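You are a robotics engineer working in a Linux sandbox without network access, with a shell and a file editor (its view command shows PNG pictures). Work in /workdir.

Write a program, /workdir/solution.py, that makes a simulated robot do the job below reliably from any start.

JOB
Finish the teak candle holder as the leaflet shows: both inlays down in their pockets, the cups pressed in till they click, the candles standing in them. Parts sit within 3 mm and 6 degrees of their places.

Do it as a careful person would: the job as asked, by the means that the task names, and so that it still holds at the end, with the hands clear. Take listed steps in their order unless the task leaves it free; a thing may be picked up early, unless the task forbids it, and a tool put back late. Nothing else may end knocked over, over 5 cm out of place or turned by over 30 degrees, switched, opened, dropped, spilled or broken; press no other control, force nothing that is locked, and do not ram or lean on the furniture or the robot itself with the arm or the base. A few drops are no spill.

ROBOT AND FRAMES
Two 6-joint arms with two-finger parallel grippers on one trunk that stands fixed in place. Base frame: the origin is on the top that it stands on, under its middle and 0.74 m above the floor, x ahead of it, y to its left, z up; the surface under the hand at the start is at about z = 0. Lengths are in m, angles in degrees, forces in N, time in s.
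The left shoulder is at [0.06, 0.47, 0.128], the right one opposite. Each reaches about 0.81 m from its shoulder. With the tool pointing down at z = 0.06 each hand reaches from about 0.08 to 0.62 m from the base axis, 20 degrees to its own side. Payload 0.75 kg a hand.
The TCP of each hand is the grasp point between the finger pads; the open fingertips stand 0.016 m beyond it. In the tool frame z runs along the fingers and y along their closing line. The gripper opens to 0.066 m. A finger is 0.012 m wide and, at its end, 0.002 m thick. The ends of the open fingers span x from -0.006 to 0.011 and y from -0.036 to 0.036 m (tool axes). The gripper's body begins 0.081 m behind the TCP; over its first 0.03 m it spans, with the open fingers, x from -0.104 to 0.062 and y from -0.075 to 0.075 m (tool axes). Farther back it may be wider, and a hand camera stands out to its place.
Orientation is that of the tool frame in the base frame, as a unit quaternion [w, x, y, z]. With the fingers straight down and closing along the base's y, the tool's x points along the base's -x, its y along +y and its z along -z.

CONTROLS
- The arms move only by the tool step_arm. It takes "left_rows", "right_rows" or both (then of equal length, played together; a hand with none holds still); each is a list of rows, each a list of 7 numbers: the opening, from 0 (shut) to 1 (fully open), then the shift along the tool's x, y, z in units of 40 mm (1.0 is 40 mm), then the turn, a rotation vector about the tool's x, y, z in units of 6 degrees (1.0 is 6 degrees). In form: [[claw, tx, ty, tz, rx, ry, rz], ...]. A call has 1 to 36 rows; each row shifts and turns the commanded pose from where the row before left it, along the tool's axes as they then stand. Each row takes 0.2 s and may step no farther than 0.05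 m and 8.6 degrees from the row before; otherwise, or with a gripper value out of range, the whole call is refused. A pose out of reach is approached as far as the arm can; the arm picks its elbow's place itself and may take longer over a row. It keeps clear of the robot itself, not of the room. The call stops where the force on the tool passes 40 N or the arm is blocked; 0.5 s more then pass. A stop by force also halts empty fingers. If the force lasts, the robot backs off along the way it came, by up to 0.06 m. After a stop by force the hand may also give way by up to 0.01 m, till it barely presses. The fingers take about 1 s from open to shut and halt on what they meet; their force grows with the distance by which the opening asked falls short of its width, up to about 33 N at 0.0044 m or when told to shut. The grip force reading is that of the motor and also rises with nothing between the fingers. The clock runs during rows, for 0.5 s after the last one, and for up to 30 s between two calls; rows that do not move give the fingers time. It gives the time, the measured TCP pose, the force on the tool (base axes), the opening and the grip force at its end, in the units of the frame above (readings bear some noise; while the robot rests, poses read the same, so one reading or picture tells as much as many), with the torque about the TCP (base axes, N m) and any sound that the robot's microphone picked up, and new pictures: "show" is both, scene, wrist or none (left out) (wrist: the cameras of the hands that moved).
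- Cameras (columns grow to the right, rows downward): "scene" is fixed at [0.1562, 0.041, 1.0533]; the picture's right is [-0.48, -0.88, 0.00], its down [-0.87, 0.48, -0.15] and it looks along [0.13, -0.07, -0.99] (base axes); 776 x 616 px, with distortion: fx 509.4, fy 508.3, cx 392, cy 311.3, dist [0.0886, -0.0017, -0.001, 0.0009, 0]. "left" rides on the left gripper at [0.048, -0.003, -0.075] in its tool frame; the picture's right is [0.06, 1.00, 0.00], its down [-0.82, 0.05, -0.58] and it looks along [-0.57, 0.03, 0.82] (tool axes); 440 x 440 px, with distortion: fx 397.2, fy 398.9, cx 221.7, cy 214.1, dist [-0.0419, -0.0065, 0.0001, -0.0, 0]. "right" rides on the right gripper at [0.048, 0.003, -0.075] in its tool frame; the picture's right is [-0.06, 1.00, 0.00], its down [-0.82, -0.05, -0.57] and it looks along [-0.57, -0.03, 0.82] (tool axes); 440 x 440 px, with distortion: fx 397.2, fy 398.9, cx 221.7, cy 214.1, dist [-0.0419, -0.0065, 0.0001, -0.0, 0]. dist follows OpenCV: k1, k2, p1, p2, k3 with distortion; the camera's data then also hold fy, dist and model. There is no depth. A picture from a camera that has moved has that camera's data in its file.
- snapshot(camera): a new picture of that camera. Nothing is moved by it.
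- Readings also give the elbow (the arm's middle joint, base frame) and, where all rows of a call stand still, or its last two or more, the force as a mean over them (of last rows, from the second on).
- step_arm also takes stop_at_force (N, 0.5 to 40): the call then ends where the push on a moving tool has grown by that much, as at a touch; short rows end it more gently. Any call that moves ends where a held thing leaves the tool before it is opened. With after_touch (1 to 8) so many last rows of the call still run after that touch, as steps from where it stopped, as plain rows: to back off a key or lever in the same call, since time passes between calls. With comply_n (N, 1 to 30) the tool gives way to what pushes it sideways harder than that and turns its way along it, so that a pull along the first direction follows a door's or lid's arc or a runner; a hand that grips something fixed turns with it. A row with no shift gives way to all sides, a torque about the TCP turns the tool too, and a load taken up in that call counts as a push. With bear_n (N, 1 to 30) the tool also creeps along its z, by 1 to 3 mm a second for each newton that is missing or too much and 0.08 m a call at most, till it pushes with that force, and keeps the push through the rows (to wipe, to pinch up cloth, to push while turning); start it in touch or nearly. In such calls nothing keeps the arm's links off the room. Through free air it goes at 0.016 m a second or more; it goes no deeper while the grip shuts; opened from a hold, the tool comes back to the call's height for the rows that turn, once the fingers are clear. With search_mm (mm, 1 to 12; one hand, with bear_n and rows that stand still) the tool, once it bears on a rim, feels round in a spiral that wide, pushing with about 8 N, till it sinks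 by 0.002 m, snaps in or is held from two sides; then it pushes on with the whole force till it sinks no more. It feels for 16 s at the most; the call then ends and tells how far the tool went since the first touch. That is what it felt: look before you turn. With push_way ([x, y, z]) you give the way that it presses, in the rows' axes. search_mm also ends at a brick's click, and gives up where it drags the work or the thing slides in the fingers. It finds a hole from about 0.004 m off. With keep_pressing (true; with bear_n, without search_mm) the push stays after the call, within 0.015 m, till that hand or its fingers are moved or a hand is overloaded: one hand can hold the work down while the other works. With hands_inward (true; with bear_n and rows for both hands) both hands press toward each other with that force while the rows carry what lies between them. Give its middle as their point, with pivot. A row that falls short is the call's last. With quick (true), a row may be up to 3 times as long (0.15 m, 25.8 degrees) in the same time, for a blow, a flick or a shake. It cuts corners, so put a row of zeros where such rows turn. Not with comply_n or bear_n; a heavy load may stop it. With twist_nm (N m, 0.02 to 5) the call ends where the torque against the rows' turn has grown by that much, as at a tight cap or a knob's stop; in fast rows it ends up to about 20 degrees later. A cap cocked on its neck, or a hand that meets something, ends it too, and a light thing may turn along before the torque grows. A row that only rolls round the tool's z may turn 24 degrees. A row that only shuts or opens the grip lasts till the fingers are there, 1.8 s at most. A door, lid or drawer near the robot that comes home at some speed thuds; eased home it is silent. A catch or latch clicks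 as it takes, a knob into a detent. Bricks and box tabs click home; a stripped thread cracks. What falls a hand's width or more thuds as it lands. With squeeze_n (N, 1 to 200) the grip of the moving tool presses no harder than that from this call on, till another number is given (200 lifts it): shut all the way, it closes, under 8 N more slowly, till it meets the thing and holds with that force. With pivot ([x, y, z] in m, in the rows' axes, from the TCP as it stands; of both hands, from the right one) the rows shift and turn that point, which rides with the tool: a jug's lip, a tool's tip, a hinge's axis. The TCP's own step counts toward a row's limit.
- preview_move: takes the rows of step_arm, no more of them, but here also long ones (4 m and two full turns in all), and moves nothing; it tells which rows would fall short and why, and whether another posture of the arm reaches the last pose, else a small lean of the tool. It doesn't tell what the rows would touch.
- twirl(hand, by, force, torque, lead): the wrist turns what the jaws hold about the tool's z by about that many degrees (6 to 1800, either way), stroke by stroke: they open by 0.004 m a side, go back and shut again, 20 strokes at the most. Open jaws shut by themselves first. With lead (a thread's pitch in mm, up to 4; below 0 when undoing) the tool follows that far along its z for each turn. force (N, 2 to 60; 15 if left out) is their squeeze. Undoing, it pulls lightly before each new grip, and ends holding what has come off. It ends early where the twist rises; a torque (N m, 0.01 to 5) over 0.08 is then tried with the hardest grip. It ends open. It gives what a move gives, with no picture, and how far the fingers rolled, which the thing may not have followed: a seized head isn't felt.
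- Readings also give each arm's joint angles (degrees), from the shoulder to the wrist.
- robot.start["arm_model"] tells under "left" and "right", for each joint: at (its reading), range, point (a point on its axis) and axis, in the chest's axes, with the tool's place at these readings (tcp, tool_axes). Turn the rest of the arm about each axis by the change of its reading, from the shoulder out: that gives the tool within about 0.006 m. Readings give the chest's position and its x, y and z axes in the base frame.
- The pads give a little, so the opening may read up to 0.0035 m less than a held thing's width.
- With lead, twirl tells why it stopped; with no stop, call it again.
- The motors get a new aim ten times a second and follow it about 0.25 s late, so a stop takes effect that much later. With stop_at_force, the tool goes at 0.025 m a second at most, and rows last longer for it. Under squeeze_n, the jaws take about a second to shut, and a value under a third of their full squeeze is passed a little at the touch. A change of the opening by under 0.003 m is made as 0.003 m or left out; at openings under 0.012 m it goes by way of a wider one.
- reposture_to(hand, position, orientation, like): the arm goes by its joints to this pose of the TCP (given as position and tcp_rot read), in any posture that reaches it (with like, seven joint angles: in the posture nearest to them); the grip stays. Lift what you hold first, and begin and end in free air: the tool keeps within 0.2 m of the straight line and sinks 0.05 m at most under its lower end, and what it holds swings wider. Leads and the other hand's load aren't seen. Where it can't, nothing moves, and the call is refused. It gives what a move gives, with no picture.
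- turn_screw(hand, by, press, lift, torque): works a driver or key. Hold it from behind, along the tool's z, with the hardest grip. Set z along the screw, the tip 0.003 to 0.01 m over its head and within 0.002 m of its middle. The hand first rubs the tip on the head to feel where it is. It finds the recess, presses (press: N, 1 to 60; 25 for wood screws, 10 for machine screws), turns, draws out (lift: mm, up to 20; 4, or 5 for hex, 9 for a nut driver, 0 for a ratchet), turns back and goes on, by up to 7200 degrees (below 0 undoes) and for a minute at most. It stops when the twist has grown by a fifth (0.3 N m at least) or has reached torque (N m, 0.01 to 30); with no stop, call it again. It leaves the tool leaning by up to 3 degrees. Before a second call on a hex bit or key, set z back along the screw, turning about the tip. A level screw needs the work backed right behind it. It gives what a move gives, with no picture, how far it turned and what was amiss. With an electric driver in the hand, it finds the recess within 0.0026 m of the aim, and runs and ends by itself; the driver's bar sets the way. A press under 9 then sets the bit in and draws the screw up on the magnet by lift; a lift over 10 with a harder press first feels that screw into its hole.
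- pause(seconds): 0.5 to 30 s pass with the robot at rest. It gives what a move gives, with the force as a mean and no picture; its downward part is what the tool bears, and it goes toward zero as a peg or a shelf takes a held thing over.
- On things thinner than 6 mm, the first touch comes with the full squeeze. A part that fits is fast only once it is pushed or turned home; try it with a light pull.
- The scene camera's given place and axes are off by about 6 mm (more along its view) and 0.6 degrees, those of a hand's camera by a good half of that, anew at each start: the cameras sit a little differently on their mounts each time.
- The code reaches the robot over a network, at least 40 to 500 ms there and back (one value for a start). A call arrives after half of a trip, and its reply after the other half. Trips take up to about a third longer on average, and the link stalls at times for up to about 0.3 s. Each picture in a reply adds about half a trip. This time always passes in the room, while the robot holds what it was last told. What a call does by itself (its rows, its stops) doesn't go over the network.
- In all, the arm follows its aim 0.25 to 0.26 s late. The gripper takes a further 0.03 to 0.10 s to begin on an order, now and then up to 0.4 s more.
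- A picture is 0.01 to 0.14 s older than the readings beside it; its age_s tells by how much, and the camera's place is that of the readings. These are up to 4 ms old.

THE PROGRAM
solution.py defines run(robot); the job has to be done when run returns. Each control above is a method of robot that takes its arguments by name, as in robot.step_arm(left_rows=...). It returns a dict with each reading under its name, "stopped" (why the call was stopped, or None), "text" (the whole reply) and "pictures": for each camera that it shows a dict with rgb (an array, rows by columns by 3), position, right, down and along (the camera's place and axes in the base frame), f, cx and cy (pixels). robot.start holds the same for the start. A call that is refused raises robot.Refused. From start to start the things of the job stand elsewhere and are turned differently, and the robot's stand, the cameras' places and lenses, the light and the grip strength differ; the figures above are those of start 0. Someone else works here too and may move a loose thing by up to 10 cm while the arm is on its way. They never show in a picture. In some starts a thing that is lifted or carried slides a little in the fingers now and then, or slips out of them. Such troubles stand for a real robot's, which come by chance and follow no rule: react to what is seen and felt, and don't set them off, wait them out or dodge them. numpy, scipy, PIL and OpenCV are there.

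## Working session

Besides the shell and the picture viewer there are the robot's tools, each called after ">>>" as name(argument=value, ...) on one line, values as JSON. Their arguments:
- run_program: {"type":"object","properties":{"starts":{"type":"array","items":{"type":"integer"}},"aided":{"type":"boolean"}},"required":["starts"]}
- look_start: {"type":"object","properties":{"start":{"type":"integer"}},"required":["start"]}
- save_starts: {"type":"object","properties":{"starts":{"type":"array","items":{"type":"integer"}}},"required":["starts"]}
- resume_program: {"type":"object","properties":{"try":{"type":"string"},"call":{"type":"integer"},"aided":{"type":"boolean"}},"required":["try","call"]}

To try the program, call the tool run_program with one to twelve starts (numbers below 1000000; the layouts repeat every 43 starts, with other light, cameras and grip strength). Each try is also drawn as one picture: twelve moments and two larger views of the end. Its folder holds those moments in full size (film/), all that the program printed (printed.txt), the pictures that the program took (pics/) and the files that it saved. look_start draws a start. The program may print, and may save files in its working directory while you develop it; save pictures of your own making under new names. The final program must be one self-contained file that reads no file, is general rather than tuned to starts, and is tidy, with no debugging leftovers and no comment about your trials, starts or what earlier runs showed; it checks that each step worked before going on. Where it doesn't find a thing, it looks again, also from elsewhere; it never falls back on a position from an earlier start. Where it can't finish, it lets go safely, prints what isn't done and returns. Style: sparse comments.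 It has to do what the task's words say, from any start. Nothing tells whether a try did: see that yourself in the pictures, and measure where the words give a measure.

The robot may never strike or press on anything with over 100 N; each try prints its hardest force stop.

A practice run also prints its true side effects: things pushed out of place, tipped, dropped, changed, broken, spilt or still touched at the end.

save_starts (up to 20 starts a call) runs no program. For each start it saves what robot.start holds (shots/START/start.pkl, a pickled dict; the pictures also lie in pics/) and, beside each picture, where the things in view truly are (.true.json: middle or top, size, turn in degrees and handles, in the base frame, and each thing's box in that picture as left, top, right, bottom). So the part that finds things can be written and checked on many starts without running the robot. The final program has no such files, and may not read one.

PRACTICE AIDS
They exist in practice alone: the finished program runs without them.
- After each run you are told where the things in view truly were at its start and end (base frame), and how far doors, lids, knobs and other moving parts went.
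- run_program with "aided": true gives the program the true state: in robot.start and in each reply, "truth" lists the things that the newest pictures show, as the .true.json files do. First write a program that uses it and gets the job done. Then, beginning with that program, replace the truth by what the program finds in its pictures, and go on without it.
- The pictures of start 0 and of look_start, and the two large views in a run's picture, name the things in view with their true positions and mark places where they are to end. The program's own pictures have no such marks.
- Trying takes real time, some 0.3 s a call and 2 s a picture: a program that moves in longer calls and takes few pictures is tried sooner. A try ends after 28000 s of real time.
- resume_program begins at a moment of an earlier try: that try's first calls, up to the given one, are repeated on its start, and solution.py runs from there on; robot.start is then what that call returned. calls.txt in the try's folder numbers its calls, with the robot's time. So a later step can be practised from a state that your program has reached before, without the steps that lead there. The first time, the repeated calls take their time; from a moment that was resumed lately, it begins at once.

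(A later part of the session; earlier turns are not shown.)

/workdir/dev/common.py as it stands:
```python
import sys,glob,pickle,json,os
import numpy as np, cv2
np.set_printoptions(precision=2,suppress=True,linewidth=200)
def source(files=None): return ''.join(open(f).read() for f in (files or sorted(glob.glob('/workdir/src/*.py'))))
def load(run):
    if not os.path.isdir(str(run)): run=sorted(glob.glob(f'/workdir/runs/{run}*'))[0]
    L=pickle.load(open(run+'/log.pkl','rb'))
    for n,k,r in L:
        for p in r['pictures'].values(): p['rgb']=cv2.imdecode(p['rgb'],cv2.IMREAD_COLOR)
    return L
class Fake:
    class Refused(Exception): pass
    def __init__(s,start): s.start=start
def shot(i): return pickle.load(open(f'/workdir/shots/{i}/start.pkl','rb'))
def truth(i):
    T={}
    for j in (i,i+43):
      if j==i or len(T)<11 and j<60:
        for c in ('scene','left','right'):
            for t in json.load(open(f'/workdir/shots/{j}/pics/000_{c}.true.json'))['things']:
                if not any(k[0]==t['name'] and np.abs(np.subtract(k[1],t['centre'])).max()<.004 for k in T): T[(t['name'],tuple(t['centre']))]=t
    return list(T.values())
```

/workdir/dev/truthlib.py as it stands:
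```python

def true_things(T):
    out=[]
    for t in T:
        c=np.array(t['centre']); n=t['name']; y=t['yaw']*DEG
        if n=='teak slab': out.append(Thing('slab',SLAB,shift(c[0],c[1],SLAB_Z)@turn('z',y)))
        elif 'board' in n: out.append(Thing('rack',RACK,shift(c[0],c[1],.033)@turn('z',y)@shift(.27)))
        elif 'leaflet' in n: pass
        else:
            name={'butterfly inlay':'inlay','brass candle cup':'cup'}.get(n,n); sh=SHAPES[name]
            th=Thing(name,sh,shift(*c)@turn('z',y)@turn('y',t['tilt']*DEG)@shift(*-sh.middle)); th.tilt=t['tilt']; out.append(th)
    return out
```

```bash
cd /workdir && cat src/d_scene.py; ls; ls dev
```

```text
# ---------------------------------------------------------------- what stands where

JOINT_DOUBT = np.array([0.8, 0.8, 0.9, 2.6, 2.0, 2.0]) * DEG
JOINT_PLAY = np.array([0.15, 0.2, 0.25, 0.35, 0.45, 0.35]) * DEG
PLACES = TOP[16:-18:7, 30:-28:7].reshape(-1, 3)
SOUGHT_AT = {'slab': [0.05, SLAB_Z], 'part': [0.025], 'candle': [0.03, 0.17]}


def kind_of(name):
    return 'candle' if name in CANDLES else 'slab' if name == 'slab' else 'part'


def bump(centre, width):
    return np.exp(-0.5 * (norm((PLACES - centre)[:, :2], axis=1) / width) ** 2)


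def flipped(pose):
    return pose @ about(INLAY.middle, turn('y', np.pi))


def canonical(thing):
    """Of the poses that look alike, the one with the top up and, for a turned part, with a level y axis."""
    pose, axis = thing.pose, thing.pose[:3, 2]
    if thing.shape is INLAY:
        return flipped(pose) if axis[2] < 0 else pose
    return shift(*pose[:3, 3]) @ turn('z', np.arctan2(axis[1], axis[0])) @ turn('y', lean(pose))


def nearest_copy(shape, pose, reference):
    """Of the poses that look alike, the one that is turned least from the reference."""
    if shape is INLAY:
        copies = [pose] + [pose @ about(INLAY.middle, turn(axis, np.pi)) for axis in 'xyz']
        return max(copies, key=lambda copy: np.trace(copy[:3, :3].T @ reference[:3, :3]))
    between = pose[:3, :3].T @ reference[:3, :3]
    return pose @ turn('z', np.arctan2(between[1, 0] - between[0, 1], between[0, 0] + between[1, 1]))


class Assembly:
    """The slab and the parts in it, with the edges that one view can show."""
    middle, span, distance = SLAB.middle, SLAB.span, SLAB.distance

    def __init__(self, view, slab, seated):
        rows = [visible_edges(view, slab, seated)]
        for thing in seated:
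            edges = visible_edges(view, thing, [slab] + [t for t in seated if t is not thing])
            weight = 0.05 if thing.name in CANDLES else 0.4
            rows.append(np.c_[carry(thing.seat, edges[:, :3]), edges[:, 3:] @ thing.seat[:3, :3].T,
                              np.full(len(edges), weight)])
        self.lines = np.vstack(rows)

    def edges(self, eye):
        return self.lines


class Scene:
    """Keeps the things' poses, and a Kalman filter over both arms' reading errors and the slab's place."""

    def __init__(self, robot):
        self.latches = []
        self.arms = [Arm(robot, side, self.latches) for side in ('left', 'right')]
        self.slab, self.slab_known = Thing('slab', SLAB, shift(z=-1) @ turn('z', -np.pi / 2)), False
        self.rack = None
        self.loose, self.fitted = [], []
        self.lost, self.dropped = set(), set()
        doubt = np.r_[JOINT_DOUBT, [2 * MM] * 3]
        self.covariance = np.diag(np.r_[doubt, doubt, 0, 0, 0] ** 2)
        self.rng = np.random.default_rng(0)
        self.unseen = {'slab': bump([0.34, 0, 0], 0.15), 'part': 0.1 + (PLACES[:, 1] > -0.2),
                       'candle': 0.05 + bump([0.36, -0.3, 0], 0.1)}
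        self.stations = [self.list_stations(arm) for arm in self.arms]
        self.parked = set()

    def things(self, *but):
        known = [self.slab, self.rack] + self.loose + self.fitted
        return [t for t in known if t is not None and t not in but]

    def outstanding(self, name):
        return COUNTS[name] - sum(t.name == name for t in self.fitted)

    def latched(self, seat):
        """Whether the last sound from this hole was its cup clicking in, rather than popping out."""
        for place, click in reversed(self.latches):
            if HOLES[np.abs(HOLES - carry(inv(self.slab.pose), place)[0]).argmin()] == seat[0, 3]:
                return click
        return False

    def doubt_slab(self):
        """Allows for the slab having slid."""
        self.covariance[18:, 18:] += np.diag([4 * MM, 4 * MM, 1.5 * DEG]) ** 2

    def sight_slab(self, view, load=(), doubt=1.0):
        """The fit of the slab with all that sits in it, and the frame that its covariance is about; or None."""
        seated = [t for t in self.things() if t.seat is not None]
        others = self.things(self.slab, *seated) + list(load)
        holder = Thing('slab', Assembly(view, self.slab, seated), self.slab.pose)
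        edges = visible_edges(view, holder, others)
        points = carry(holder.pose, edges[edges[:, 6] > 0.2, :3])
        if len(points):
            points = points[view.shows(view.project(points))]
        if len(points) < 18 or view.eye[2] < SLAB_Z + 0.03:
            return None
        middle = points.mean(0)
        ray = middle - view.eye
        steps = np.arange(-2, 3) if doubt > 0.5 else np.arange(-1, 2)
        turns, scales = grid(steps * 2 * DEG * doubt, steps * 0.02)
        guesses = [shift(*ray * s) @ about(middle, turn('z', a)) @ holder.pose for a, s in zip(turns, scales)]
        found = locate(view, holder, others, guesses, 0.035 * doubt * view.focal[0] / norm(ray),
                       doubt * np.array([0.02] * 3 + [4 * DEG] * 3), False, shift(*middle))
        return (found, shift(*middle)) if found.score > 0.45 and found.count > 30 else None

    def calibrate(self, arm, found, anchor):
        first, q = 9 * self.arms.index(arm), arm.q
        slab = self.slab.pose

        def change(state):
            tool = shift(*state[first + 6:first + 9]) @ arm.pose_at(q + state[first:first + 6])
            moved = shift(*state[18:20]) @ slab @ turn('z', state[20])
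            return to_step(inv(anchor) @ arm.pose_at(q) @ inv(tool) @ moved @ inv(slab) @ anchor)

        slopes = np.array([change(1e-5 * row) / 1e-5 for row in np.eye(21)]).T
        joints = slopes[:, first:first + 6]
        noise = 4 * found.covariance + joints * JOINT_PLAY ** 2 @ joints.T + np.diag([MM / 2] * 3 + [DEG / 5] * 3) ** 2
        miss = to_step(inv(anchor) @ found.pose @ inv(slab) @ anchor)
        spread = inv(slopes @ self.covariance @ slopes.T + noise)
        surprise = np.sqrt(miss @ spread @ miss)
        if surprise >= 8:
            self.doubt_slab()
        else:
            gain = self.covariance @ slopes.T @ spread
            state = gain @ miss
            self.covariance = (np.eye(21) - gain @ slopes) @ self.covariance
            for k, each in enumerate(self.arms):
                each.error = each.error + state[9 * k:9 * k + 9]
            self.place_slab(shift(*state[18:20]) @ slab @ turn('z', state[20]))
        return surprise < 8

    def place_slab(self, pose):
        self.slab.pose = pose
        for thing in self.things():
            if thing.seat is not None:
                thing.pose = pose @ thing.seat

    def go(self, arm, q, opening=None):
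        """Takes the arm to these joint angles for a picture, with the other one out of the way."""
        for other in self.arms:
            if other is not arm:
                self.park(other)
        self.parked.discard(arm)
        if opening is not None:
            arm.claw = opening / FULL_OPENING
        arm.travel(find_route(arm, q, self.things(), self.rng), self.things(), look=True)

    def park(self, arm):
        if arm not in self.parked:
            q = arm.joints_for(shift(0.25, 0.48 * arm.sign, 0.27) @ facing(0, 0))
            arm.travel(find_route(arm, q, self.things(), self.rng), self.things())
            self.parked.add(arm)

    def look(self, arm, names=COUNTS):
        """Takes in the hand camera's picture: the slab first, then the loose parts."""
        view = arm.view()
        if not self.slab_known:
            self.spot(view)
        if self.slab_known:
            sighting = self.sight_slab(view, arm.load, 1 if arm.sightings < 1 else 0.4)
            if sighting and self.calibrate(arm, *sighting):
                arm.sightings += sighting[0].count / 300
                view = arm.view()
            if arm.sightings >= 0.6:
                self.take_stock(view, names)
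        return view

    def spot(self, view):
        """Looks for the slab all over the view. The parts in it hide some of its footprint."""
        (pose, share), before = spot_slab(view), self.slab.pose
        self.unseen['slab'] *= np.where(self.covered(view, np.eye(4)[None], 'slab')[0], 0.2, 1)
        if share > 0.15:
            self.unseen['slab'] += share * bump(pose[:3, 3], 0.07)
        pose = pose if pose[:3, 0] @ before[:3, 0] > 0 else pose @ turn('z', np.pi)
        for guess in [before] + [pose] * int(share > 0.66 - 0.07 * len(self.fitted)):
            self.place_slab(guess)
            sighting = self.sight_slab(view)
            if sighting and sighting[0].score > 0.6 and sighting[0].count > 120:
                self.slab_known = True
                self.covariance[18:] = self.covariance[:, 18:] = 0
                self.covariance[18:, 18:] = np.diag([0.02, 0.02, 4 * DEG]) ** 2
                return
        self.place_slab(before)

    def track(self, view, thing, reach):
        """Refits a resting part."""
        ray = thing.centre - view.eye
        guesses = [shift(*unit(ray) * depth) @ thing.pose for depth in np.linspace(-0.6, 0.6, 5) * reach]
        tilt = (1.5 if lean(thing.pose) < 6 * DEG else 3) * DEG
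        found = locate(view, thing, self.things(thing), guesses, reach * view.focal[0] / norm(ray),
                       [reach, reach, min(reach / 3, 3 * MM), tilt, tilt, 4 * DEG], level=False)
        pose = nearest_copy(thing.shape, found.pose, thing.pose)
        return pose if found.score > 0.45 and found.count > 25 else None

    def take_stock(self, view, names):
        for name in names:
            if not self.outstanding(name):
                continue
            known = [t for t in self.loose if t.name == name]
            others = self.things(*known)
            found = discover(view, name, others)
            if name in CANDLES and not found and not known:
                found = self.look_in_rack(view, name) or (discover(view, name, others, True) if self.rack else [])
            if name in self.dropped and not (name in CANDLES and (found or known)):
                found += discover(view, name, others + [t for t, _ in found], name in CANDLES, self.slab)
            for thing, merit in found:
                twins = [t for t in known if name in CANDLES or norm(t.centre - thing.centre) < 0.027]
                known = [t for t in known if t not in twins]
                self.loose = [t for t in self.loose if t not in twins[1:]] + [thing] * (not twins)
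                rank = merit - norm(thing.centre - view.eye)
                if not twins or rank > twins[0].rank - 0.05:
                    kept = twins[0] if twins else thing
                    kept.pose, kept.rank = canonical(thing), rank
            for thing in known:
                if name not in CANDLES and self.is_gone(view, thing):
                    self.lose(thing)
        if names:
            for kind in ('part', 'candle'):
                self.unseen[kind] *= np.where(self.covered(view, np.eye(4)[None], kind)[0], 0.15, 1)
        self.find_rack()

    def standing_candles(self):
        return [t for t in self.loose if t.name in CANDLES and t.pose[2, 3] < 0.04 and lean(t.pose) < 10 * DEG]

    def look_in_rack(self, view, name):
        """The candles start in a row, so two of them tell where the third may stand."""
        feet = [t.pose[:3, 3] * [1, 1, 0] for t in self.standing_candles()]
        if self.rack is not None:
            places = carry(self.rack.pose, np.outer([-1, 0, 1], [RACK_PITCH, 0, 0])) * [1, 1, 0]
        elif len(feet) == 2:
            step = RACK_PITCH * unit(feet[1] - feet[0])
            apart = norm(feet[1] - feet[0]) > 1.5 * RACK_PITCH
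            places = [feet[0] + step] if apart else [feet[0] - step, feet[1] + step]
        else:
            return []
        found = [identify(view, name, place, self.things(), expected=True) for place in places
                 if all(norm(place - foot) > 0.03 for foot in feet)]
        return sorted((f for f in found if f[0] and f[1] > 0.3), key=lambda f: -f[1])[:1]

    def find_rack(self):
        candles = self.standing_candles()
        if len(candles) == 3:
            feet = np.array([t.pose[:2, 3] for t in candles])
            spans = norm(feet - np.median(feet, axis=0), axis=1)
            along = np.linalg.svd(feet - feet.mean(0))[2][0]
            if spans.max() < 1.5 * RACK_PITCH:
                pose = shift(*feet.mean(0), BOARD_Z + 2 * RACK.half[2]) @ turn('z', np.arctan2(along[1], along[0]))
                self.rack = Thing('rack', RACK, pose)
            elif self.rack is None:
                self.loose.remove(candles[spans.argmax()])

    def is_gone(self, view, thing):
        pixel, distance = view.project(thing.centre[None]), norm(thing.centre - view.eye)
        if distance > min(0.45, 1.7 * view.eye[2]) or not view.shows(pixel)[0]:
            return False
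        around = view.silhouette(thing.centre + 1.5 * (carry(thing.pose, thing.shape.hull) - thing.centre)) > 0
        return (view.room[around].min() > 1 and (view.evidence[thing.name][around] > 0.5).mean() < 0.04
                and not any(hidden(thing.centre[None], view.eye, other)[0] for other in self.things(thing)))

    def lose(self, thing):
        """Forgets a part and marks its surroundings for a new search."""
        self.loose = [t for t in self.loose if t is not thing]
        self.lost.add(thing.name)
        if thing.centre[2] > 0.06:
            self.dropped.add(thing.name)
        kind = kind_of(thing.name)
        self.unseen[kind] = np.maximum(self.unseen[kind], 0.05 + 3 * bump(thing.centre, 0.08))

    def covered(self, view, motions, kind):
        """For the view moved by each motion, the places that it shows well."""
        good = np.ones((len(motions), len(PLACES)), bool)
        eyes = carry(motions, view.eye[None])
        for z in SOUGHT_AT[kind]:
            points = PLACES + z * UP
            pixels = np.clip(view.project(carry(inv(motions), points)), -9, 2000)
            distance = norm(points - eyes, axis=-1)
            good &= sample(view.room, pixels) > 0.022 * view.focal[0] / distance
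            good &= distance < np.minimum(0.5, 1.7 * (eyes[..., 2] - z) + z)
            if kind == 'candle':
                good &= norm((points - eyes)[..., :2], axis=-1) > 0.07
            if kind != 'slab' and z < SLAB_Z:
                crossing = points + (eyes - points) * (SLAB_Z - z) / (eyes[..., 2:] - z)
                gap = np.minimum(self.slab.distance((points + crossing) / 2), self.slab.distance(crossing))
                good &= (gap > 0.015) | ((self.slab.distance(points) < 0) & bool(self.dropped))
        return good

    @staticmethod
    def list_stations(arm):
        x, y, azimuth, tilt = grid([0.14, 0.22, 0.3, 0.38], np.arange(-0.08, 0.45, 0.085) * arm.sign,
                                   np.arange(-150, 151, 30) * DEG, np.array([-26, -10, 8]) * DEG)
        q = arm.joints_for(shift(x, y, 0.27) @ facing(azimuth, tilt))
        return q[in_range(q)]

    def search(self, kind, done, arms=None, views=14):
        """Looks from one station after another, where most of what is still unseen will show."""
        for _ in range(views):
            if done():
                return True
            options = []
            for arm, q in zip(self.arms, self.stations):
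                if arms and arm not in arms:
                    continue
                shown = self.covered(arm.template, arm.pose_at(q), kind) @ self.unseen[kind]
                effort = 0.06 * np.abs(q - arm.q).max(1) + 0.1 * (arm in self.parked)
                worth = shown / self.unseen[kind].sum() / (1 + 2 * effort)
                for k in np.argsort(-worth)[:25]:
                    if clearance(arm, q[k][None], self.things(), hand_balls(FULL_OPENING), True)[0] > 0.025:
                        options.append((worth[k], arm, k))
                        break
            if not options:
                break
            _, arm, k = max(options, key=lambda option: option[0])
            index = self.arms.index(arm)
            q = self.stations[index][k]
            self.stations[index] = np.delete(self.stations[index], k, 0)
            self.go(arm, q, FULL_OPENING)
            self.look(arm)
        return done()

    def peer(self, point, arms, near=None, distance=0.21, but=()):
        """Brings a hand camera to a clear view of the point from above, if possible near these joint angles."""
        azimuth, tilt, away = grid(np.arange(0, 360, 15) * DEG, np.arange(-45, 16, 10) * DEG,
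                                   distance + np.array([0, 0.03, 0.07]))
        things, options = self.things(), []
        for arm in arms:
            tools = facing(azimuth, tilt)
            rays = tools[:, :3, :3] @ unit(arm.template.rays(arm.template.centre + [0, 20]))
            eyes = point - rays * away[:, None]
            tools[:, :3, 3] = eyes - tools[:, :3, :3] @ arm.mount[:3, 3]
            q = arm.joints_for(tools)
            cost = (np.abs(q - (arm.q if near is None else near)) @ [1, 1, 1, 0.4, 0.4, 0.25] + 12 * (away - distance)
                    + 3 * np.abs(np.arccos(-rays[:, 2]) - 27 * DEG) + (arm in self.parked))
            for k in np.argsort(np.where(in_range(q), cost, np.inf))[:in_range(q).sum()]:
                around = point + 0.02 * ring(1, 0, 6)[:, :3]
                if clearance(arm, q[k][None], things, hand_balls(FULL_OPENING), True)[0] > 0.02:
                    covers = np.mean([hidden(around, eyes[k], t).mean() for t in self.things(*but)]) * len(things)
                    options.append((cost[k] + 6 * covers, arm, q[k]))
                    if not covers:
                        break
        if not options:
            raise Trouble('no place to look from')
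        _, arm, q = min(options, key=lambda option: option[0])
        self.go(arm, q, FULL_OPENING)
        return arm

    def count(self, name):
        return sum(t.name == name for t in self.loose)

    def find_slab(self, anew=False):
        if anew:
            self.slab_known = False
            self.unseen['slab'] = 1e-3 + bump(self.slab.centre, 0.08)
        if not self.search('slab', lambda: self.slab_known, [arm for arm in self.arms if arm.held is None]):
            raise Trouble('the slab is not found')

    def find(self, name):
        """Searches for what has gone missing, and makes sure of one part of this name."""
        for lost in sorted(self.lost):
            self.search(kind_of(lost), lambda: self.count(lost) >= self.outstanding(lost), views=7)
            self.lost.discard(lost)
        if not self.search(kind_of(name), lambda: self.count(name)):
            self.unseen[kind_of(name)] += 0.05
            raise Trouble(f'the {name} is not found')

    def survey(self):
        """Finds the slab, gauges both arms against it, and then finds the parts."""
        for arm in self.arms[::-1] + self.arms[1:]:
            if not arm.sightings:
                self.look(arm)
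        self.find_slab()
        for arm in self.arms[::-1]:
            def gauged():
                self.unseen['slab'] = 1e-3 + bump(self.slab.centre, 0.06)
                return arm.sightings > 1.5

            self.search('slab', gauged, [arm], views=4)
        for name, count in COUNTS.items():
            self.search(kind_of(name), lambda: self.count(name) >= count, views=6)
        if not self.search('candle', lambda: self.rack is not None):
            raise Trouble('the candles are not found')
dev
pics
runs
shots
solution.py
src
start0
summ.py
an2.py
an3.py
arms7.py
build.py
col007.pkl
common.py
e1.py
e2.py
e3.py
e4.py
e5.py
e6.py
e7.py
ed.py
err007.pkl
explib.py
gt007.pkl
kin0.py
meas1.py
meas2.py
meas3.py
meas4.py
meas5.py
mk7.py
mock0.py
notes.py
plot.py
sheet.py
shim.py
slabviews.pkl
sol_011.py
sol_013.py
sol_020.py
sp.sh
spy.py
t_bias.py
t_bias1.py
t_cmd.py
t_col.py
t_crack.py
t_det.py
t_dims.py
t_e4.py
t_e5.py
t_fing.py
t_hold.py
t_parts.py
t_plan.py
t_prof.py
t_push.py
t_q.py
t_refind.py
t_slab.py
t_slabmove.py
t_stic.py
t_tint.py
t_truth.py
truthlib.py
v0.py
views0.pkl
viz.py
zoom.py
```

>>> run_program(starts=[89,95,45,97,99,100,101,102], aided=true)

```text
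start 89: the program ran to its end; ended at 809 s after 259 calls; force stops 0; side effects: none; picture: runs/022_start89/film.png
truly, at the start (base frame, m): teak slab middle [0.392, -0.084, 0.054], turned -37.0 degrees; butterfly inlay middle [0.411, 0.146, 0.021], turned 14.0 degrees; butterfly inlay middle [0.166, 0.252, 0.012], turned 118.0 degrees; short candle middle [0.37, -0.311, 0.064], turned -90.0 degrees; middling candle middle [0.369, -0.376, 0.079], turned -90.0 degrees; tall candle middle [0.37, -0.246, 0.094], turned -90.0 degrees; brass candle cup middle [0.202, 0.089, 0.028], turned 113.0 degrees; brass candle cup middle [0.262, 0.1, 0.028], turned 118.0 degrees; brass candle cup middle [0.169, 0.166, 0.017], turned 124.0 degrees; candle work board middle [0.37, -0.041, 0.017], turned -90.0 degrees; candle holder leaflet middle [0.662, -0.015, 0.133], turned -90.0 degrees
truly, at the end (base frame, m): teak slab middle [0.392, -0.084, 0.054], turned -37.0 degrees; butterfly inlay middle [0.354, -0.055, 0.099], turned -38.0 degrees; butterfly inlay middle [0.43, -0.113, 0.099], turned 143.0 degrees; short candle middle [0.316, -0.026, 0.142], turned -94.0 degrees; middling candle middle [0.392, -0.084, 0.157], turned 86.0 degrees; tall candle middle [0.468, -0.141, 0.172], turned 123.0 degrees; brass candle cup middle [0.392, -0.084, 0.1], turned 91.0 degrees; brass candle cup middle [0.317, -0.026, 0.1], turned 128.0 degrees; brass candle cup middle [0.468, -0.142, 0.1], turned -140.0 degrees
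Setback: the tall candle is not where it was
The candle holder is finished.
wall 1232 cpu 189 pics 135

start 95: the program ran to its end; ended at 532 s after 187 calls; force stops 0; side effects: none; picture: runs/022_start95/film.png
truly, at the start (base frame, m): teak slab middle [0.46, -0.062, 0.054], turned 111.0 degrees; butterfly inlay middle [0.465, 0.263, 0.021], turned 151.0 degrees; butterfly inlay middle [0.206, 0.234, 0.021], turned 162.0 degrees; short candle middle [0.373, -0.337, 0.064], turned -89.0 degrees; middling candle middle [0.374, -0.402, 0.079], turned -89.0 degrees; tall candle middle [0.372, -0.272, 0.094], turned -89.0 degrees; brass candle cup middle [0.226, -0.177, 0.028], turned -178.0 degrees; brass candle cup middle [0.447, 0.15, 0.028], turned 7.0 degrees; brass candle cup middle [0.212, 0.158, 0.028], turned -91.0 degrees; candle work board middle [0.369, -0.067, 0.017], turned -89.0 degrees; candle holder leaflet middle [0.668, -0.029, 0.133], turned -90.0 degrees
truly, at the end (base frame, m): teak slab middle [0.46, -0.062, 0.054], turned 111.0 degrees; butterfly inlay middle [0.443, -0.018, 0.099], turned 111.0 degrees; butterfly inlay middle [0.477, -0.107, 0.099], turned 111.0 degrees; short candle middle [0.426, 0.026, 0.142], turned -162.0 degrees; middling candle middle [0.461, -0.062, 0.157], turned -134.0 degrees; tall candle middle [0.494, -0.152, 0.172], turned -141.0 degrees; brass candle cup middle [0.494, -0.151, 0.1], turned 130.0 degrees; brass candle cup middle [0.427, 0.027, 0.1], turned -18.0 degrees; brass candle cup middle [0.46, -0.062, 0.1], turned -127.0 degrees
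Setback: the cup is not where it was
The candle holder is finished.
wall 794 cpu 107 pics 100

start 45: the program ran to its end; ended at 615 s after 191 calls; force stops 0; side effects: none; picture: runs/022_start45/film.png
truly, at the start (base frame, m): teak slab middle [0.349, -0.074, 0.054], turned -91.0 degrees; butterfly inlay middle [0.425, -0.088, 0.021], turned 2.0 degrees; butterfly inlay middle [0.254, 0.25, 0.021], turned 20.0 degrees; short candle middle [0.365, -0.344, 0.064], turned -91.0 degrees; middling candle middle [0.364, -0.409, 0.079], turned -91.0 degrees; tall candle middle [0.366, -0.279, 0.094], turned -91.0 degrees; brass candle cup middle [0.451, 0.174, 0.028], turned 69.0 degrees; brass candle cup middle [0.171, 0.074, 0.017], turned -135.0 degrees; brass candle cup middle [0.289, 0.143, 0.028], turned -143.0 degrees; candle work board middle [0.369, -0.074, 0.017], turned -91.0 degrees; candle holder leaflet middle [0.662, -0.065, 0.133], turned -90.0 degrees
truly, at the end (base frame, m): teak slab middle [0.349, -0.074, 0.054], turned -91.0 degrees; butterfly inlay middle [0.349, -0.121, 0.099], turned 89.0 degrees; butterfly inlay middle [0.35, -0.026, 0.099], turned -91.0 degrees; short candle middle [0.35, 0.021, 0.142], turned -103.0 degrees; middling candle middle [0.349, -0.074, 0.157], turned -57.0 degrees; tall candle middle [0.348, -0.169, 0.172], turned -75.0 degrees; brass candle cup middle [0.351, 0.021, 0.1], turned 32.0 degrees; brass candle cup middle [0.349, -0.074, 0.1], turned -8.0 degrees; brass candle cup middle [0.348, -0.169, 0.1], turned -170.0 degrees
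The candle holder is finished.
wall 860 cpu 101 pics 98

start 97: the program ran to its end; ended at 496 s after 189 calls; force stops 0; side effects: none; picture: runs/022_start97/film.png
truly, at the start (base frame, m): teak slab middle [0.309, 0.028, 0.054], turned 57.0 degrees; butterfly inlay middle [0.481, 0.059, 0.021], turned -95.0 degrees; butterfly inlay middle [0.239, 0.304, 0.021], turned -75.0 degrees; short candle middle [0.373, -0.253, 0.064], turned -90.0 degrees; middling candle middle [0.374, -0.318, 0.079], turned -90.0 degrees; tall candle middle [0.373, -0.188, 0.094], turned -90.0 degrees; brass candle cup middle [0.336, 0.206, 0.028], turned -112.0 degrees; brass candle cup middle [0.407, 0.23, 0.028], turned 14.0 degrees; brass candle cup middle [0.398, 0.355, 0.028], turned 46.0 degrees; candle work board middle [0.372, 0.017, 0.017], turned -90.0 degrees; candle holder leaflet middle [0.662, 0.035, 0.133], turned -90.0 degrees
truly, at the end (base frame, m): teak slab middle [0.309, 0.028, 0.054], turned 57.0 degrees; butterfly inlay middle [0.283, -0.011, 0.099], turned -124.0 degrees; butterfly inlay middle [0.336, 0.067, 0.099], turned -123.0 degrees; short candle middle [0.361, 0.107, 0.142], turned 7.0 degrees; middling candle middle [0.309, 0.028, 0.157], turned -131.0 degrees; tall candle middle [0.257, -0.052, 0.172], turned -133.0 degrees; brass candle cup middle [0.257, -0.051, 0.1], turned -120.0 degrees; brass candle cup middle [0.362, 0.107, 0.1], turned 27.0 degrees; brass candle cup middle [0.309, 0.028, 0.1], turned 8.0 degrees
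Setback: the inlay is not where it was
The candle holder is finished.
wall 754 cpu 95 pics 96

start 99: the program ran to its end; ended at 477 s after 175 calls; force stops 0; side effects: none; picture: runs/022_start99/film.png
truly, at the start (base frame, m): teak slab middle [0.349, -0.047, 0.054], turned -89.0 degrees; butterfly inlay middle [0.439, 0.268, 0.021], turned -15.0 degrees; butterfly inlay middle [0.202, 0.243, 0.021], turned -97.0 degrees; short candle middle [0.374, -0.317, 0.064], turned -89.0 degrees; middling candle middle [0.376, -0.382, 0.079], turned -89.0 degrees; tall candle middle [0.373, -0.252, 0.094], turned -89.0 degrees; brass candle cup middle [0.458, -0.056, 0.028], turned 85.0 degrees; brass candle cup middle [0.454, 0.091, 0.028], turned 35.0 degrees; brass candle cup middle [0.332, 0.261, 0.028], turned 59.0 degrees; candle work board middle [0.369, -0.047, 0.017], turned -89.0 degrees; candle holder leaflet middle [0.662, -0.027, 0.133], turned -90.0 degrees
truly, at the end (base frame, m): teak slab middle [0.349, -0.047, 0.054], turned -89.0 degrees; butterfly inlay middle [0.348, 0.001, 0.099], turned -89.0 degrees; butterfly inlay middle [0.35, -0.094, 0.099], turned 92.0 degrees; short candle middle [0.347, 0.048, 0.142], turned 42.0 degrees; middling candle middle [0.349, -0.047, 0.157], turned -66.0 degrees; tall candle middle [0.351, -0.142, 0.172], turned -81.0 degrees; brass candle cup middle [0.351, -0.142, 0.1], turned -17.0 degrees; brass candle cup middle [0.349, -0.047, 0.1], turned 119.0 degrees; brass candle cup middle [0.347, 0.048, 0.1], turned 32.0 degrees
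The candle holder is finished.
wall 727 cpu 101 pics 92

start 100: the program ran to its end; ended at 469 s after 173 calls; force stops 0; side effects: none; picture: runs/022_start100/film.png
truly, at the start (base frame, m): teak slab middle [0.35, 0.062, 0.054], turned -165.0 degrees; butterfly inlay middle [0.388, 0.427, 0.02], turned 20.0 degrees; butterfly inlay middle [0.215, 0.275, 0.021], turned -115.0 degrees; short candle middle [0.367, -0.26, 0.064], turned -90.0 degrees; middling candle middle [0.367, -0.325, 0.079], turned -90.0 degrees; tall candle middle [0.367, -0.195, 0.094], turned -90.0 degrees; brass candle cup middle [0.344, 0.252, 0.028], turned 135.0 degrees; brass candle cup middle [0.447, 0.196, 0.028], turned 176.0 degrees; brass candle cup middle [0.413, 0.35, 0.028], turned -70.0 degrees; candle work board middle [0.367, 0.01, 0.017], turned -90.0 degrees; candle holder leaflet middle [0.652, 0.056, 0.133], turned -91.0 degrees
truly, at the end (base frame, m): teak slab middle [0.35, 0.062, 0.054], turned -165.0 degrees; butterfly inlay middle [0.396, 0.075, 0.099], turned -165.0 degrees; butterfly inlay middle [0.304, 0.05, 0.099], turned 15.0 degrees; short candle middle [0.442, 0.086, 0.142], turned -51.0 degrees; middling candle middle [0.35, 0.062, 0.157], turned 140.0 degrees; tall candle middle [0.258, 0.038, 0.172], turned 180.0 degrees; brass candle cup middle [0.258, 0.038, 0.1], turned 119.0 degrees; brass candle cup middle [0.442, 0.087, 0.1], turned 158.0 degrees; brass candle cup middle [0.35, 0.062, 0.1], turned -109.0 degrees
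The candle holder is finished.
wall 678 cpu 87 pics 87

start 101: the program ran to its end; ended at 554 s after 205 calls; force stops 0; side effects: none; picture: runs/022_start101/film.png
truly, at the start (base frame, m): teak slab middle [0.457, -0.198, 0.054], turned -89.0 degrees; butterfly inlay middle [0.444, 0.34, 0.021], turned -162.0 degrees; butterfly inlay middle [0.314, 0.26, 0.021], turned 30.0 degrees; short candle middle [0.372, -0.285, 0.064], turned -90.0 degrees; middling candle middle [0.372, -0.35, 0.079], turned -90.0 degrees; tall candle middle [0.372, -0.22, 0.094], turned -90.0 degrees; brass candle cup middle [0.289, 0.098, 0.028], turned -46.0 degrees; brass candle cup middle [0.471, 0.052, 0.028], turned -28.0 degrees; brass candle cup middle [0.337, 0.376, 0.028], turned -120.0 degrees; candle work board middle [0.372, -0.015, 0.017], turned -90.0 degrees; candle holder leaflet middle [0.666, -0.056, 0.133], turned -91.0 degrees
truly, at the end (base frame, m): teak slab middle [0.457, -0.198, 0.054], turned -89.0 degrees; butterfly inlay middle [0.456, -0.15, 0.099], turned -89.0 degrees; butterfly inlay middle [0.458, -0.245, 0.099], turned -89.0 degrees; short candle middle [0.455, -0.103, 0.142], turned -145.0 degrees; middling candle middle [0.457, -0.198, 0.157], turned -89.0 degrees; tall candle middle [0.459, -0.293, 0.172], turned -115.0 degrees; brass candle cup middle [0.459, -0.293, 0.1], turned -79.0 degrees; brass candle cup middle [0.455, -0.103, 0.1], turned -91.0 degrees; brass candle cup middle [0.457, -0.198, 0.1], turned 165.0 degrees
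The candle holder is finished.
wall 852 cpu 145 pics 113

start 102: the program ran to its end; ended at 457 s after 181 calls; force stops 0; side effects: none; picture: runs/022_start102/film.png
truly, at the start (base frame, m): teak slab middle [0.328, -0.051, 0.054], turned -91.0 degrees; butterfly inlay middle [0.396, 0.346, 0.021], turned 12.0 degrees; butterfly inlay middle [0.238, 0.332, 0.021], turned 149.0 degrees; short candle middle [0.343, -0.321, 0.064], turned -91.0 degrees; middling candle middle [0.341, -0.386, 0.079], turned -91.0 degrees; tall candle middle [0.344, -0.256, 0.094], turned -91.0 degrees; brass candle cup middle [0.431, 0.269, 0.028], turned -11.0 degrees; brass candle cup middle [0.457, 0.043, 0.028], turned 40.0 degrees; brass candle cup middle [0.411, -0.032, 0.028], turned -83.0 degrees; candle work board middle [0.348, -0.051, 0.017], turned -91.0 degrees; candle holder leaflet middle [0.642, 0.032, 0.133], turned -90.0 degrees
truly, at the end (base frame, m): teak slab middle [0.328, -0.051, 0.054], turned -91.0 degrees; butterfly inlay middle [0.328, -0.098, 0.099], turned 89.0 degrees; butterfly inlay middle [0.329, -0.003, 0.099], turned 89.0 degrees; short candle middle [0.331, 0.044, 0.142], turned -158.0 degrees; middling candle middle [0.328, -0.051, 0.157], turned -68.0 degrees; tall candle middle [0.326, -0.146, 0.172], turned -82.0 degrees; brass candle cup middle [0.33, 0.044, 0.1], turned -63.0 degrees; brass candle cup middle [0.328, -0.051, 0.1], turned 36.0 degrees; brass candle cup middle [0.326, -0.146, 0.1], turned -13.0 degrees
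Setback: lost sight of the cup
Setback: the cup is not where it was
The candle holder is finished.
wall 698 cpu 100 pics 98
```

View /workdir/runs/022_start97/film.png

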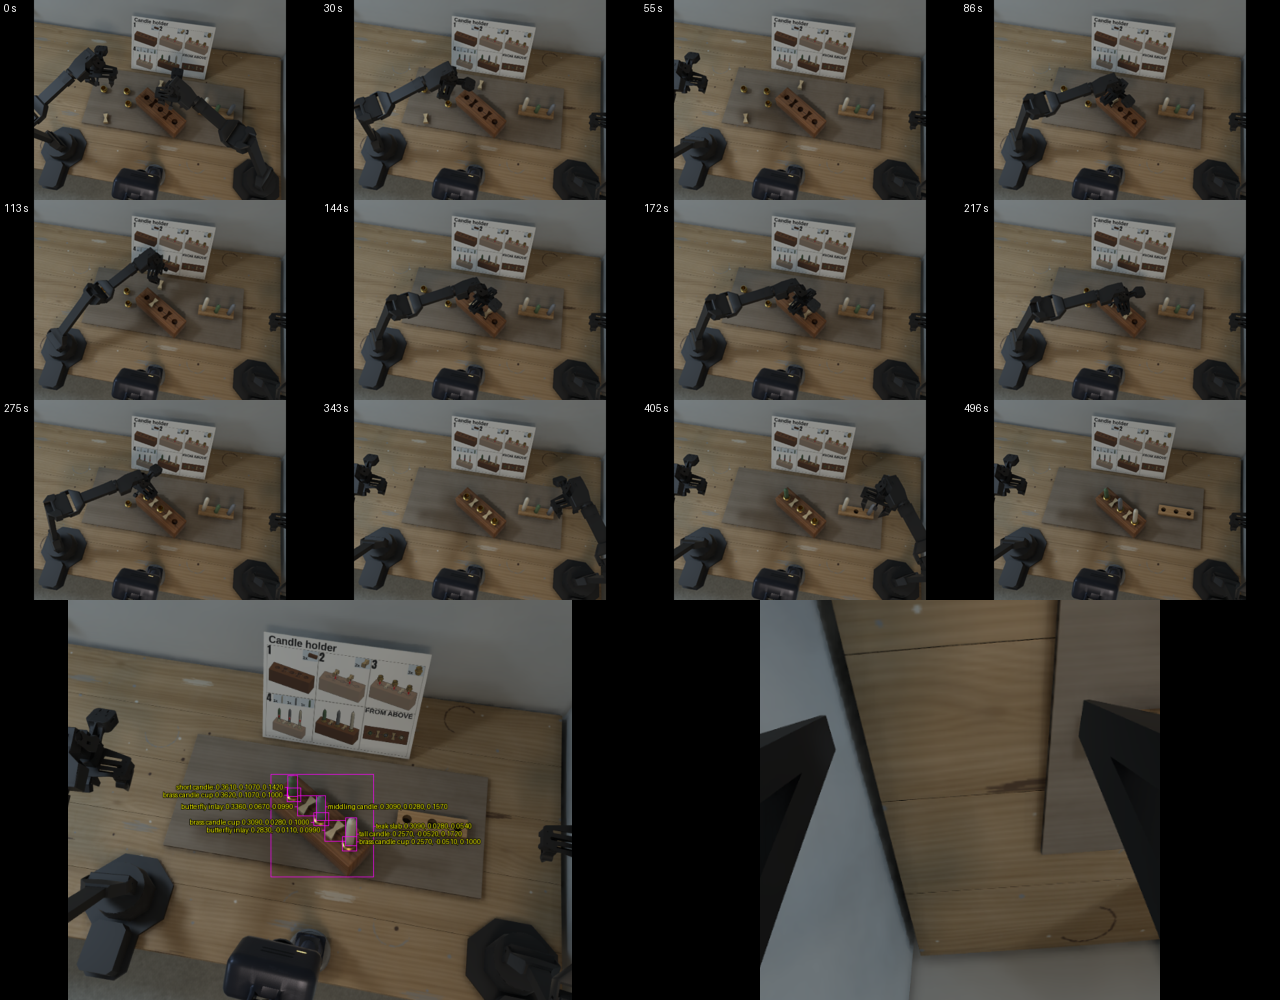

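```bash
cd /workdir; cp solution.py dev/sol_022.py
```

```text
(no output)
```

>>> look_start(start=97)

```text
t: 0.0
left_position: [0.3128, 0.2781, 0.2858]
left_tcp_rot: [-0.007, 0.0, 1.0, 0.004]
left_ft_force: [-0.4, 0.2, -0.1]
left_moment: [-0.01, -0.01, -0.04]
left_opening: 0.066
left_finger_force: 0.0
left_joint angles: [37.1, -6.4, 0.0, 86.3, 0.1, 101.1, 37.1]
left_elbow: [0.0799, 0.455, 0.4329]
right_position: [0.2845, -0.0401, 0.2557]
right_tcp_rot: [-0.006, -0.004, 1.0, -0.01]
right_ft_force: [-1.0, -1.6, -0.6]
right_moment: [0.07, -0.01, 0.03]
right_opening: 0.066
right_finger_force: 0.1
right_joint angles: [62.4, 31.6, 0.0, 38.3, 0.1, 111.5, 61.8]
right_elbow: [0.1559, -0.2859, 0.3518]
chest position: [-0.0001, -0.0, 0.128]
chest axes: [[1.0, 0.0004, 0.0], [-0.0004, 1.0, 0.0], [0.0, 0.0, 1.0]]
pictures: runs/023_start97/pics/000_scene.png, runs/023_start97/pics/000_right.png, runs/023_start97/pics/000_left.png
```

View /workdir/runs/023_start97/pics/000_scene.png

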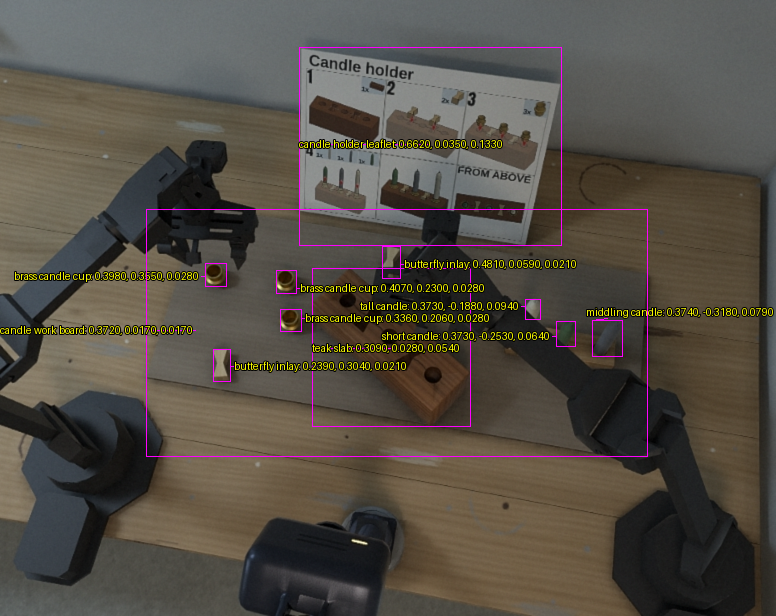

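```bash
cd /workdir && ls runs/023_start97 runs/023_start97/pics runs/022_start97 runs/022_start97/film | head -60
```

```text
runs/022_start97:
calls.txt
film
film.png
log.pkl
note.pkl
pics
printed.txt
solution.py
spy.txt

runs/022_start97/film:
00_0s.png
01_30s.png
02_55s.png
03_86s.png
04_113s.png
05_144s.png
06_172s.png
07_217s.png
08_275s.png
09_343s.png
10_405s.png
11_496s.png

runs/023_start97:
pics

runs/023_start97/pics:
000_left.json
000_left.png
000_right.json
000_right.png
000_scene.json
000_scene.png
```

```bash
cd /workdir && cat dev/t_crack.py | head -40; ls pics | head -40; ls runs/022_start97/pics | head -30
```

```text
import sys; sys.path.insert(0,'dev')
from common import *
exec(source()); exec(open('dev/viz.py').read()); exec(open('dev/truthlib.py').read())
E=pickle.load(open('dev/err007.pkl','rb')); ims=[]; ALL=[]
xs,ys=np.meshgrid(np.arange(-135,135,.2)*MM,np.arange(10,-10,-.2)*MM)
for s in (3,12,20,28,31,42):
    L=load(f'runs/007_start{s}'); sc=Scene(Fake(L[0][2])); T=true_things(L[0][2]['truth']); acc=0;w=0
    t0=[t for t in T if t.name=='slab'][0]; sc.set_slab(t0.pose.copy())
    for a,e in zip(sc.arms,E[s]): a.error=e
    for i,(n,k,r) in enumerate(L):
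        for arm in sc.arms:
            if arm.side not in r['pictures']: continue
            arm.reply=r; v=arm.view(); g=sc.sight_slab(v,[t for t in T if t is not t0])
            if not g: continue
            ALL.append((s,i,{k:x for k,x in r['pictures'][arm.side].items()},v.pose,v.blind,g[0].pose))
            P=carry(g[0].pose,np.dstack([xs,ys,0*xs])); uv=v.project(P); ok=v.shows(uv)*(.15/norm(P-v.eye,axis=-1))**6
            im=sample(v.rgb,uv); im/=np.median(im[...,0][ok>0]); acc=acc+im*ok[...,None]; w=w+ok
    ims.append(np.clip(acc/(w[...,None]+1e-9)*170,0,255).astype(np.uint8)[...,::-1].copy())
m=np.mean(ims,0); d=cv2.GaussianBlur(m[...,2],(0,0),1.5)
print([(int(round(xs[0,j]*1e3)),round(ys[d[25:75,j].argmin()+25,0]*1e3,1)) for j in range(0,1350,10) if 15<abs(xs[0,j]*1e3)<41 or 55<abs(xs[0,j]*1e3)<81 or 111<xs[0,j]*1e3<130])
tile(ims+[m.astype(np.uint8)],cols=1); pickle.dump(ALL,open('dev/slabviews.pkl','wb'))
hands.png
leaf.png
m0.png
m1.png
m2.png
m3.png
sheet.png
y.png
z.png
z1.png
000_left.json
000_left.png
000_right.json
000_right.png
000_scene.json
000_scene.png
002_right.json
002_right.png
004_right.json
004_right.png
008_left.json
008_left.png
009_left.json
009_left.png
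013_right.json
013_right.png
016_left.json
016_left.png
019_right.json
019_right.png
022_left.json
022_left.png
023_left.json
023_left.png
025_left.json
025_left.png
026_left.json
026_left.png
030_left.json
030_left.png
```

```bash
cd /workdir && timeout 500 python3 dev/t_crack.py 2>&1 | tail -3; ls -la pics/z.png
```

```text
    t0=[t for t in T if t.name=='slab'][0]; sc.set_slab(t0.pose.copy())
                                            ^^^^^^^^^^^
AttributeError: 'Scene' object has no attribute 'set_slab'. Did you mean: 'sight_slab'?
-rw-r--r-- 1 agent agent 331225 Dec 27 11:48 pics/z.png
```

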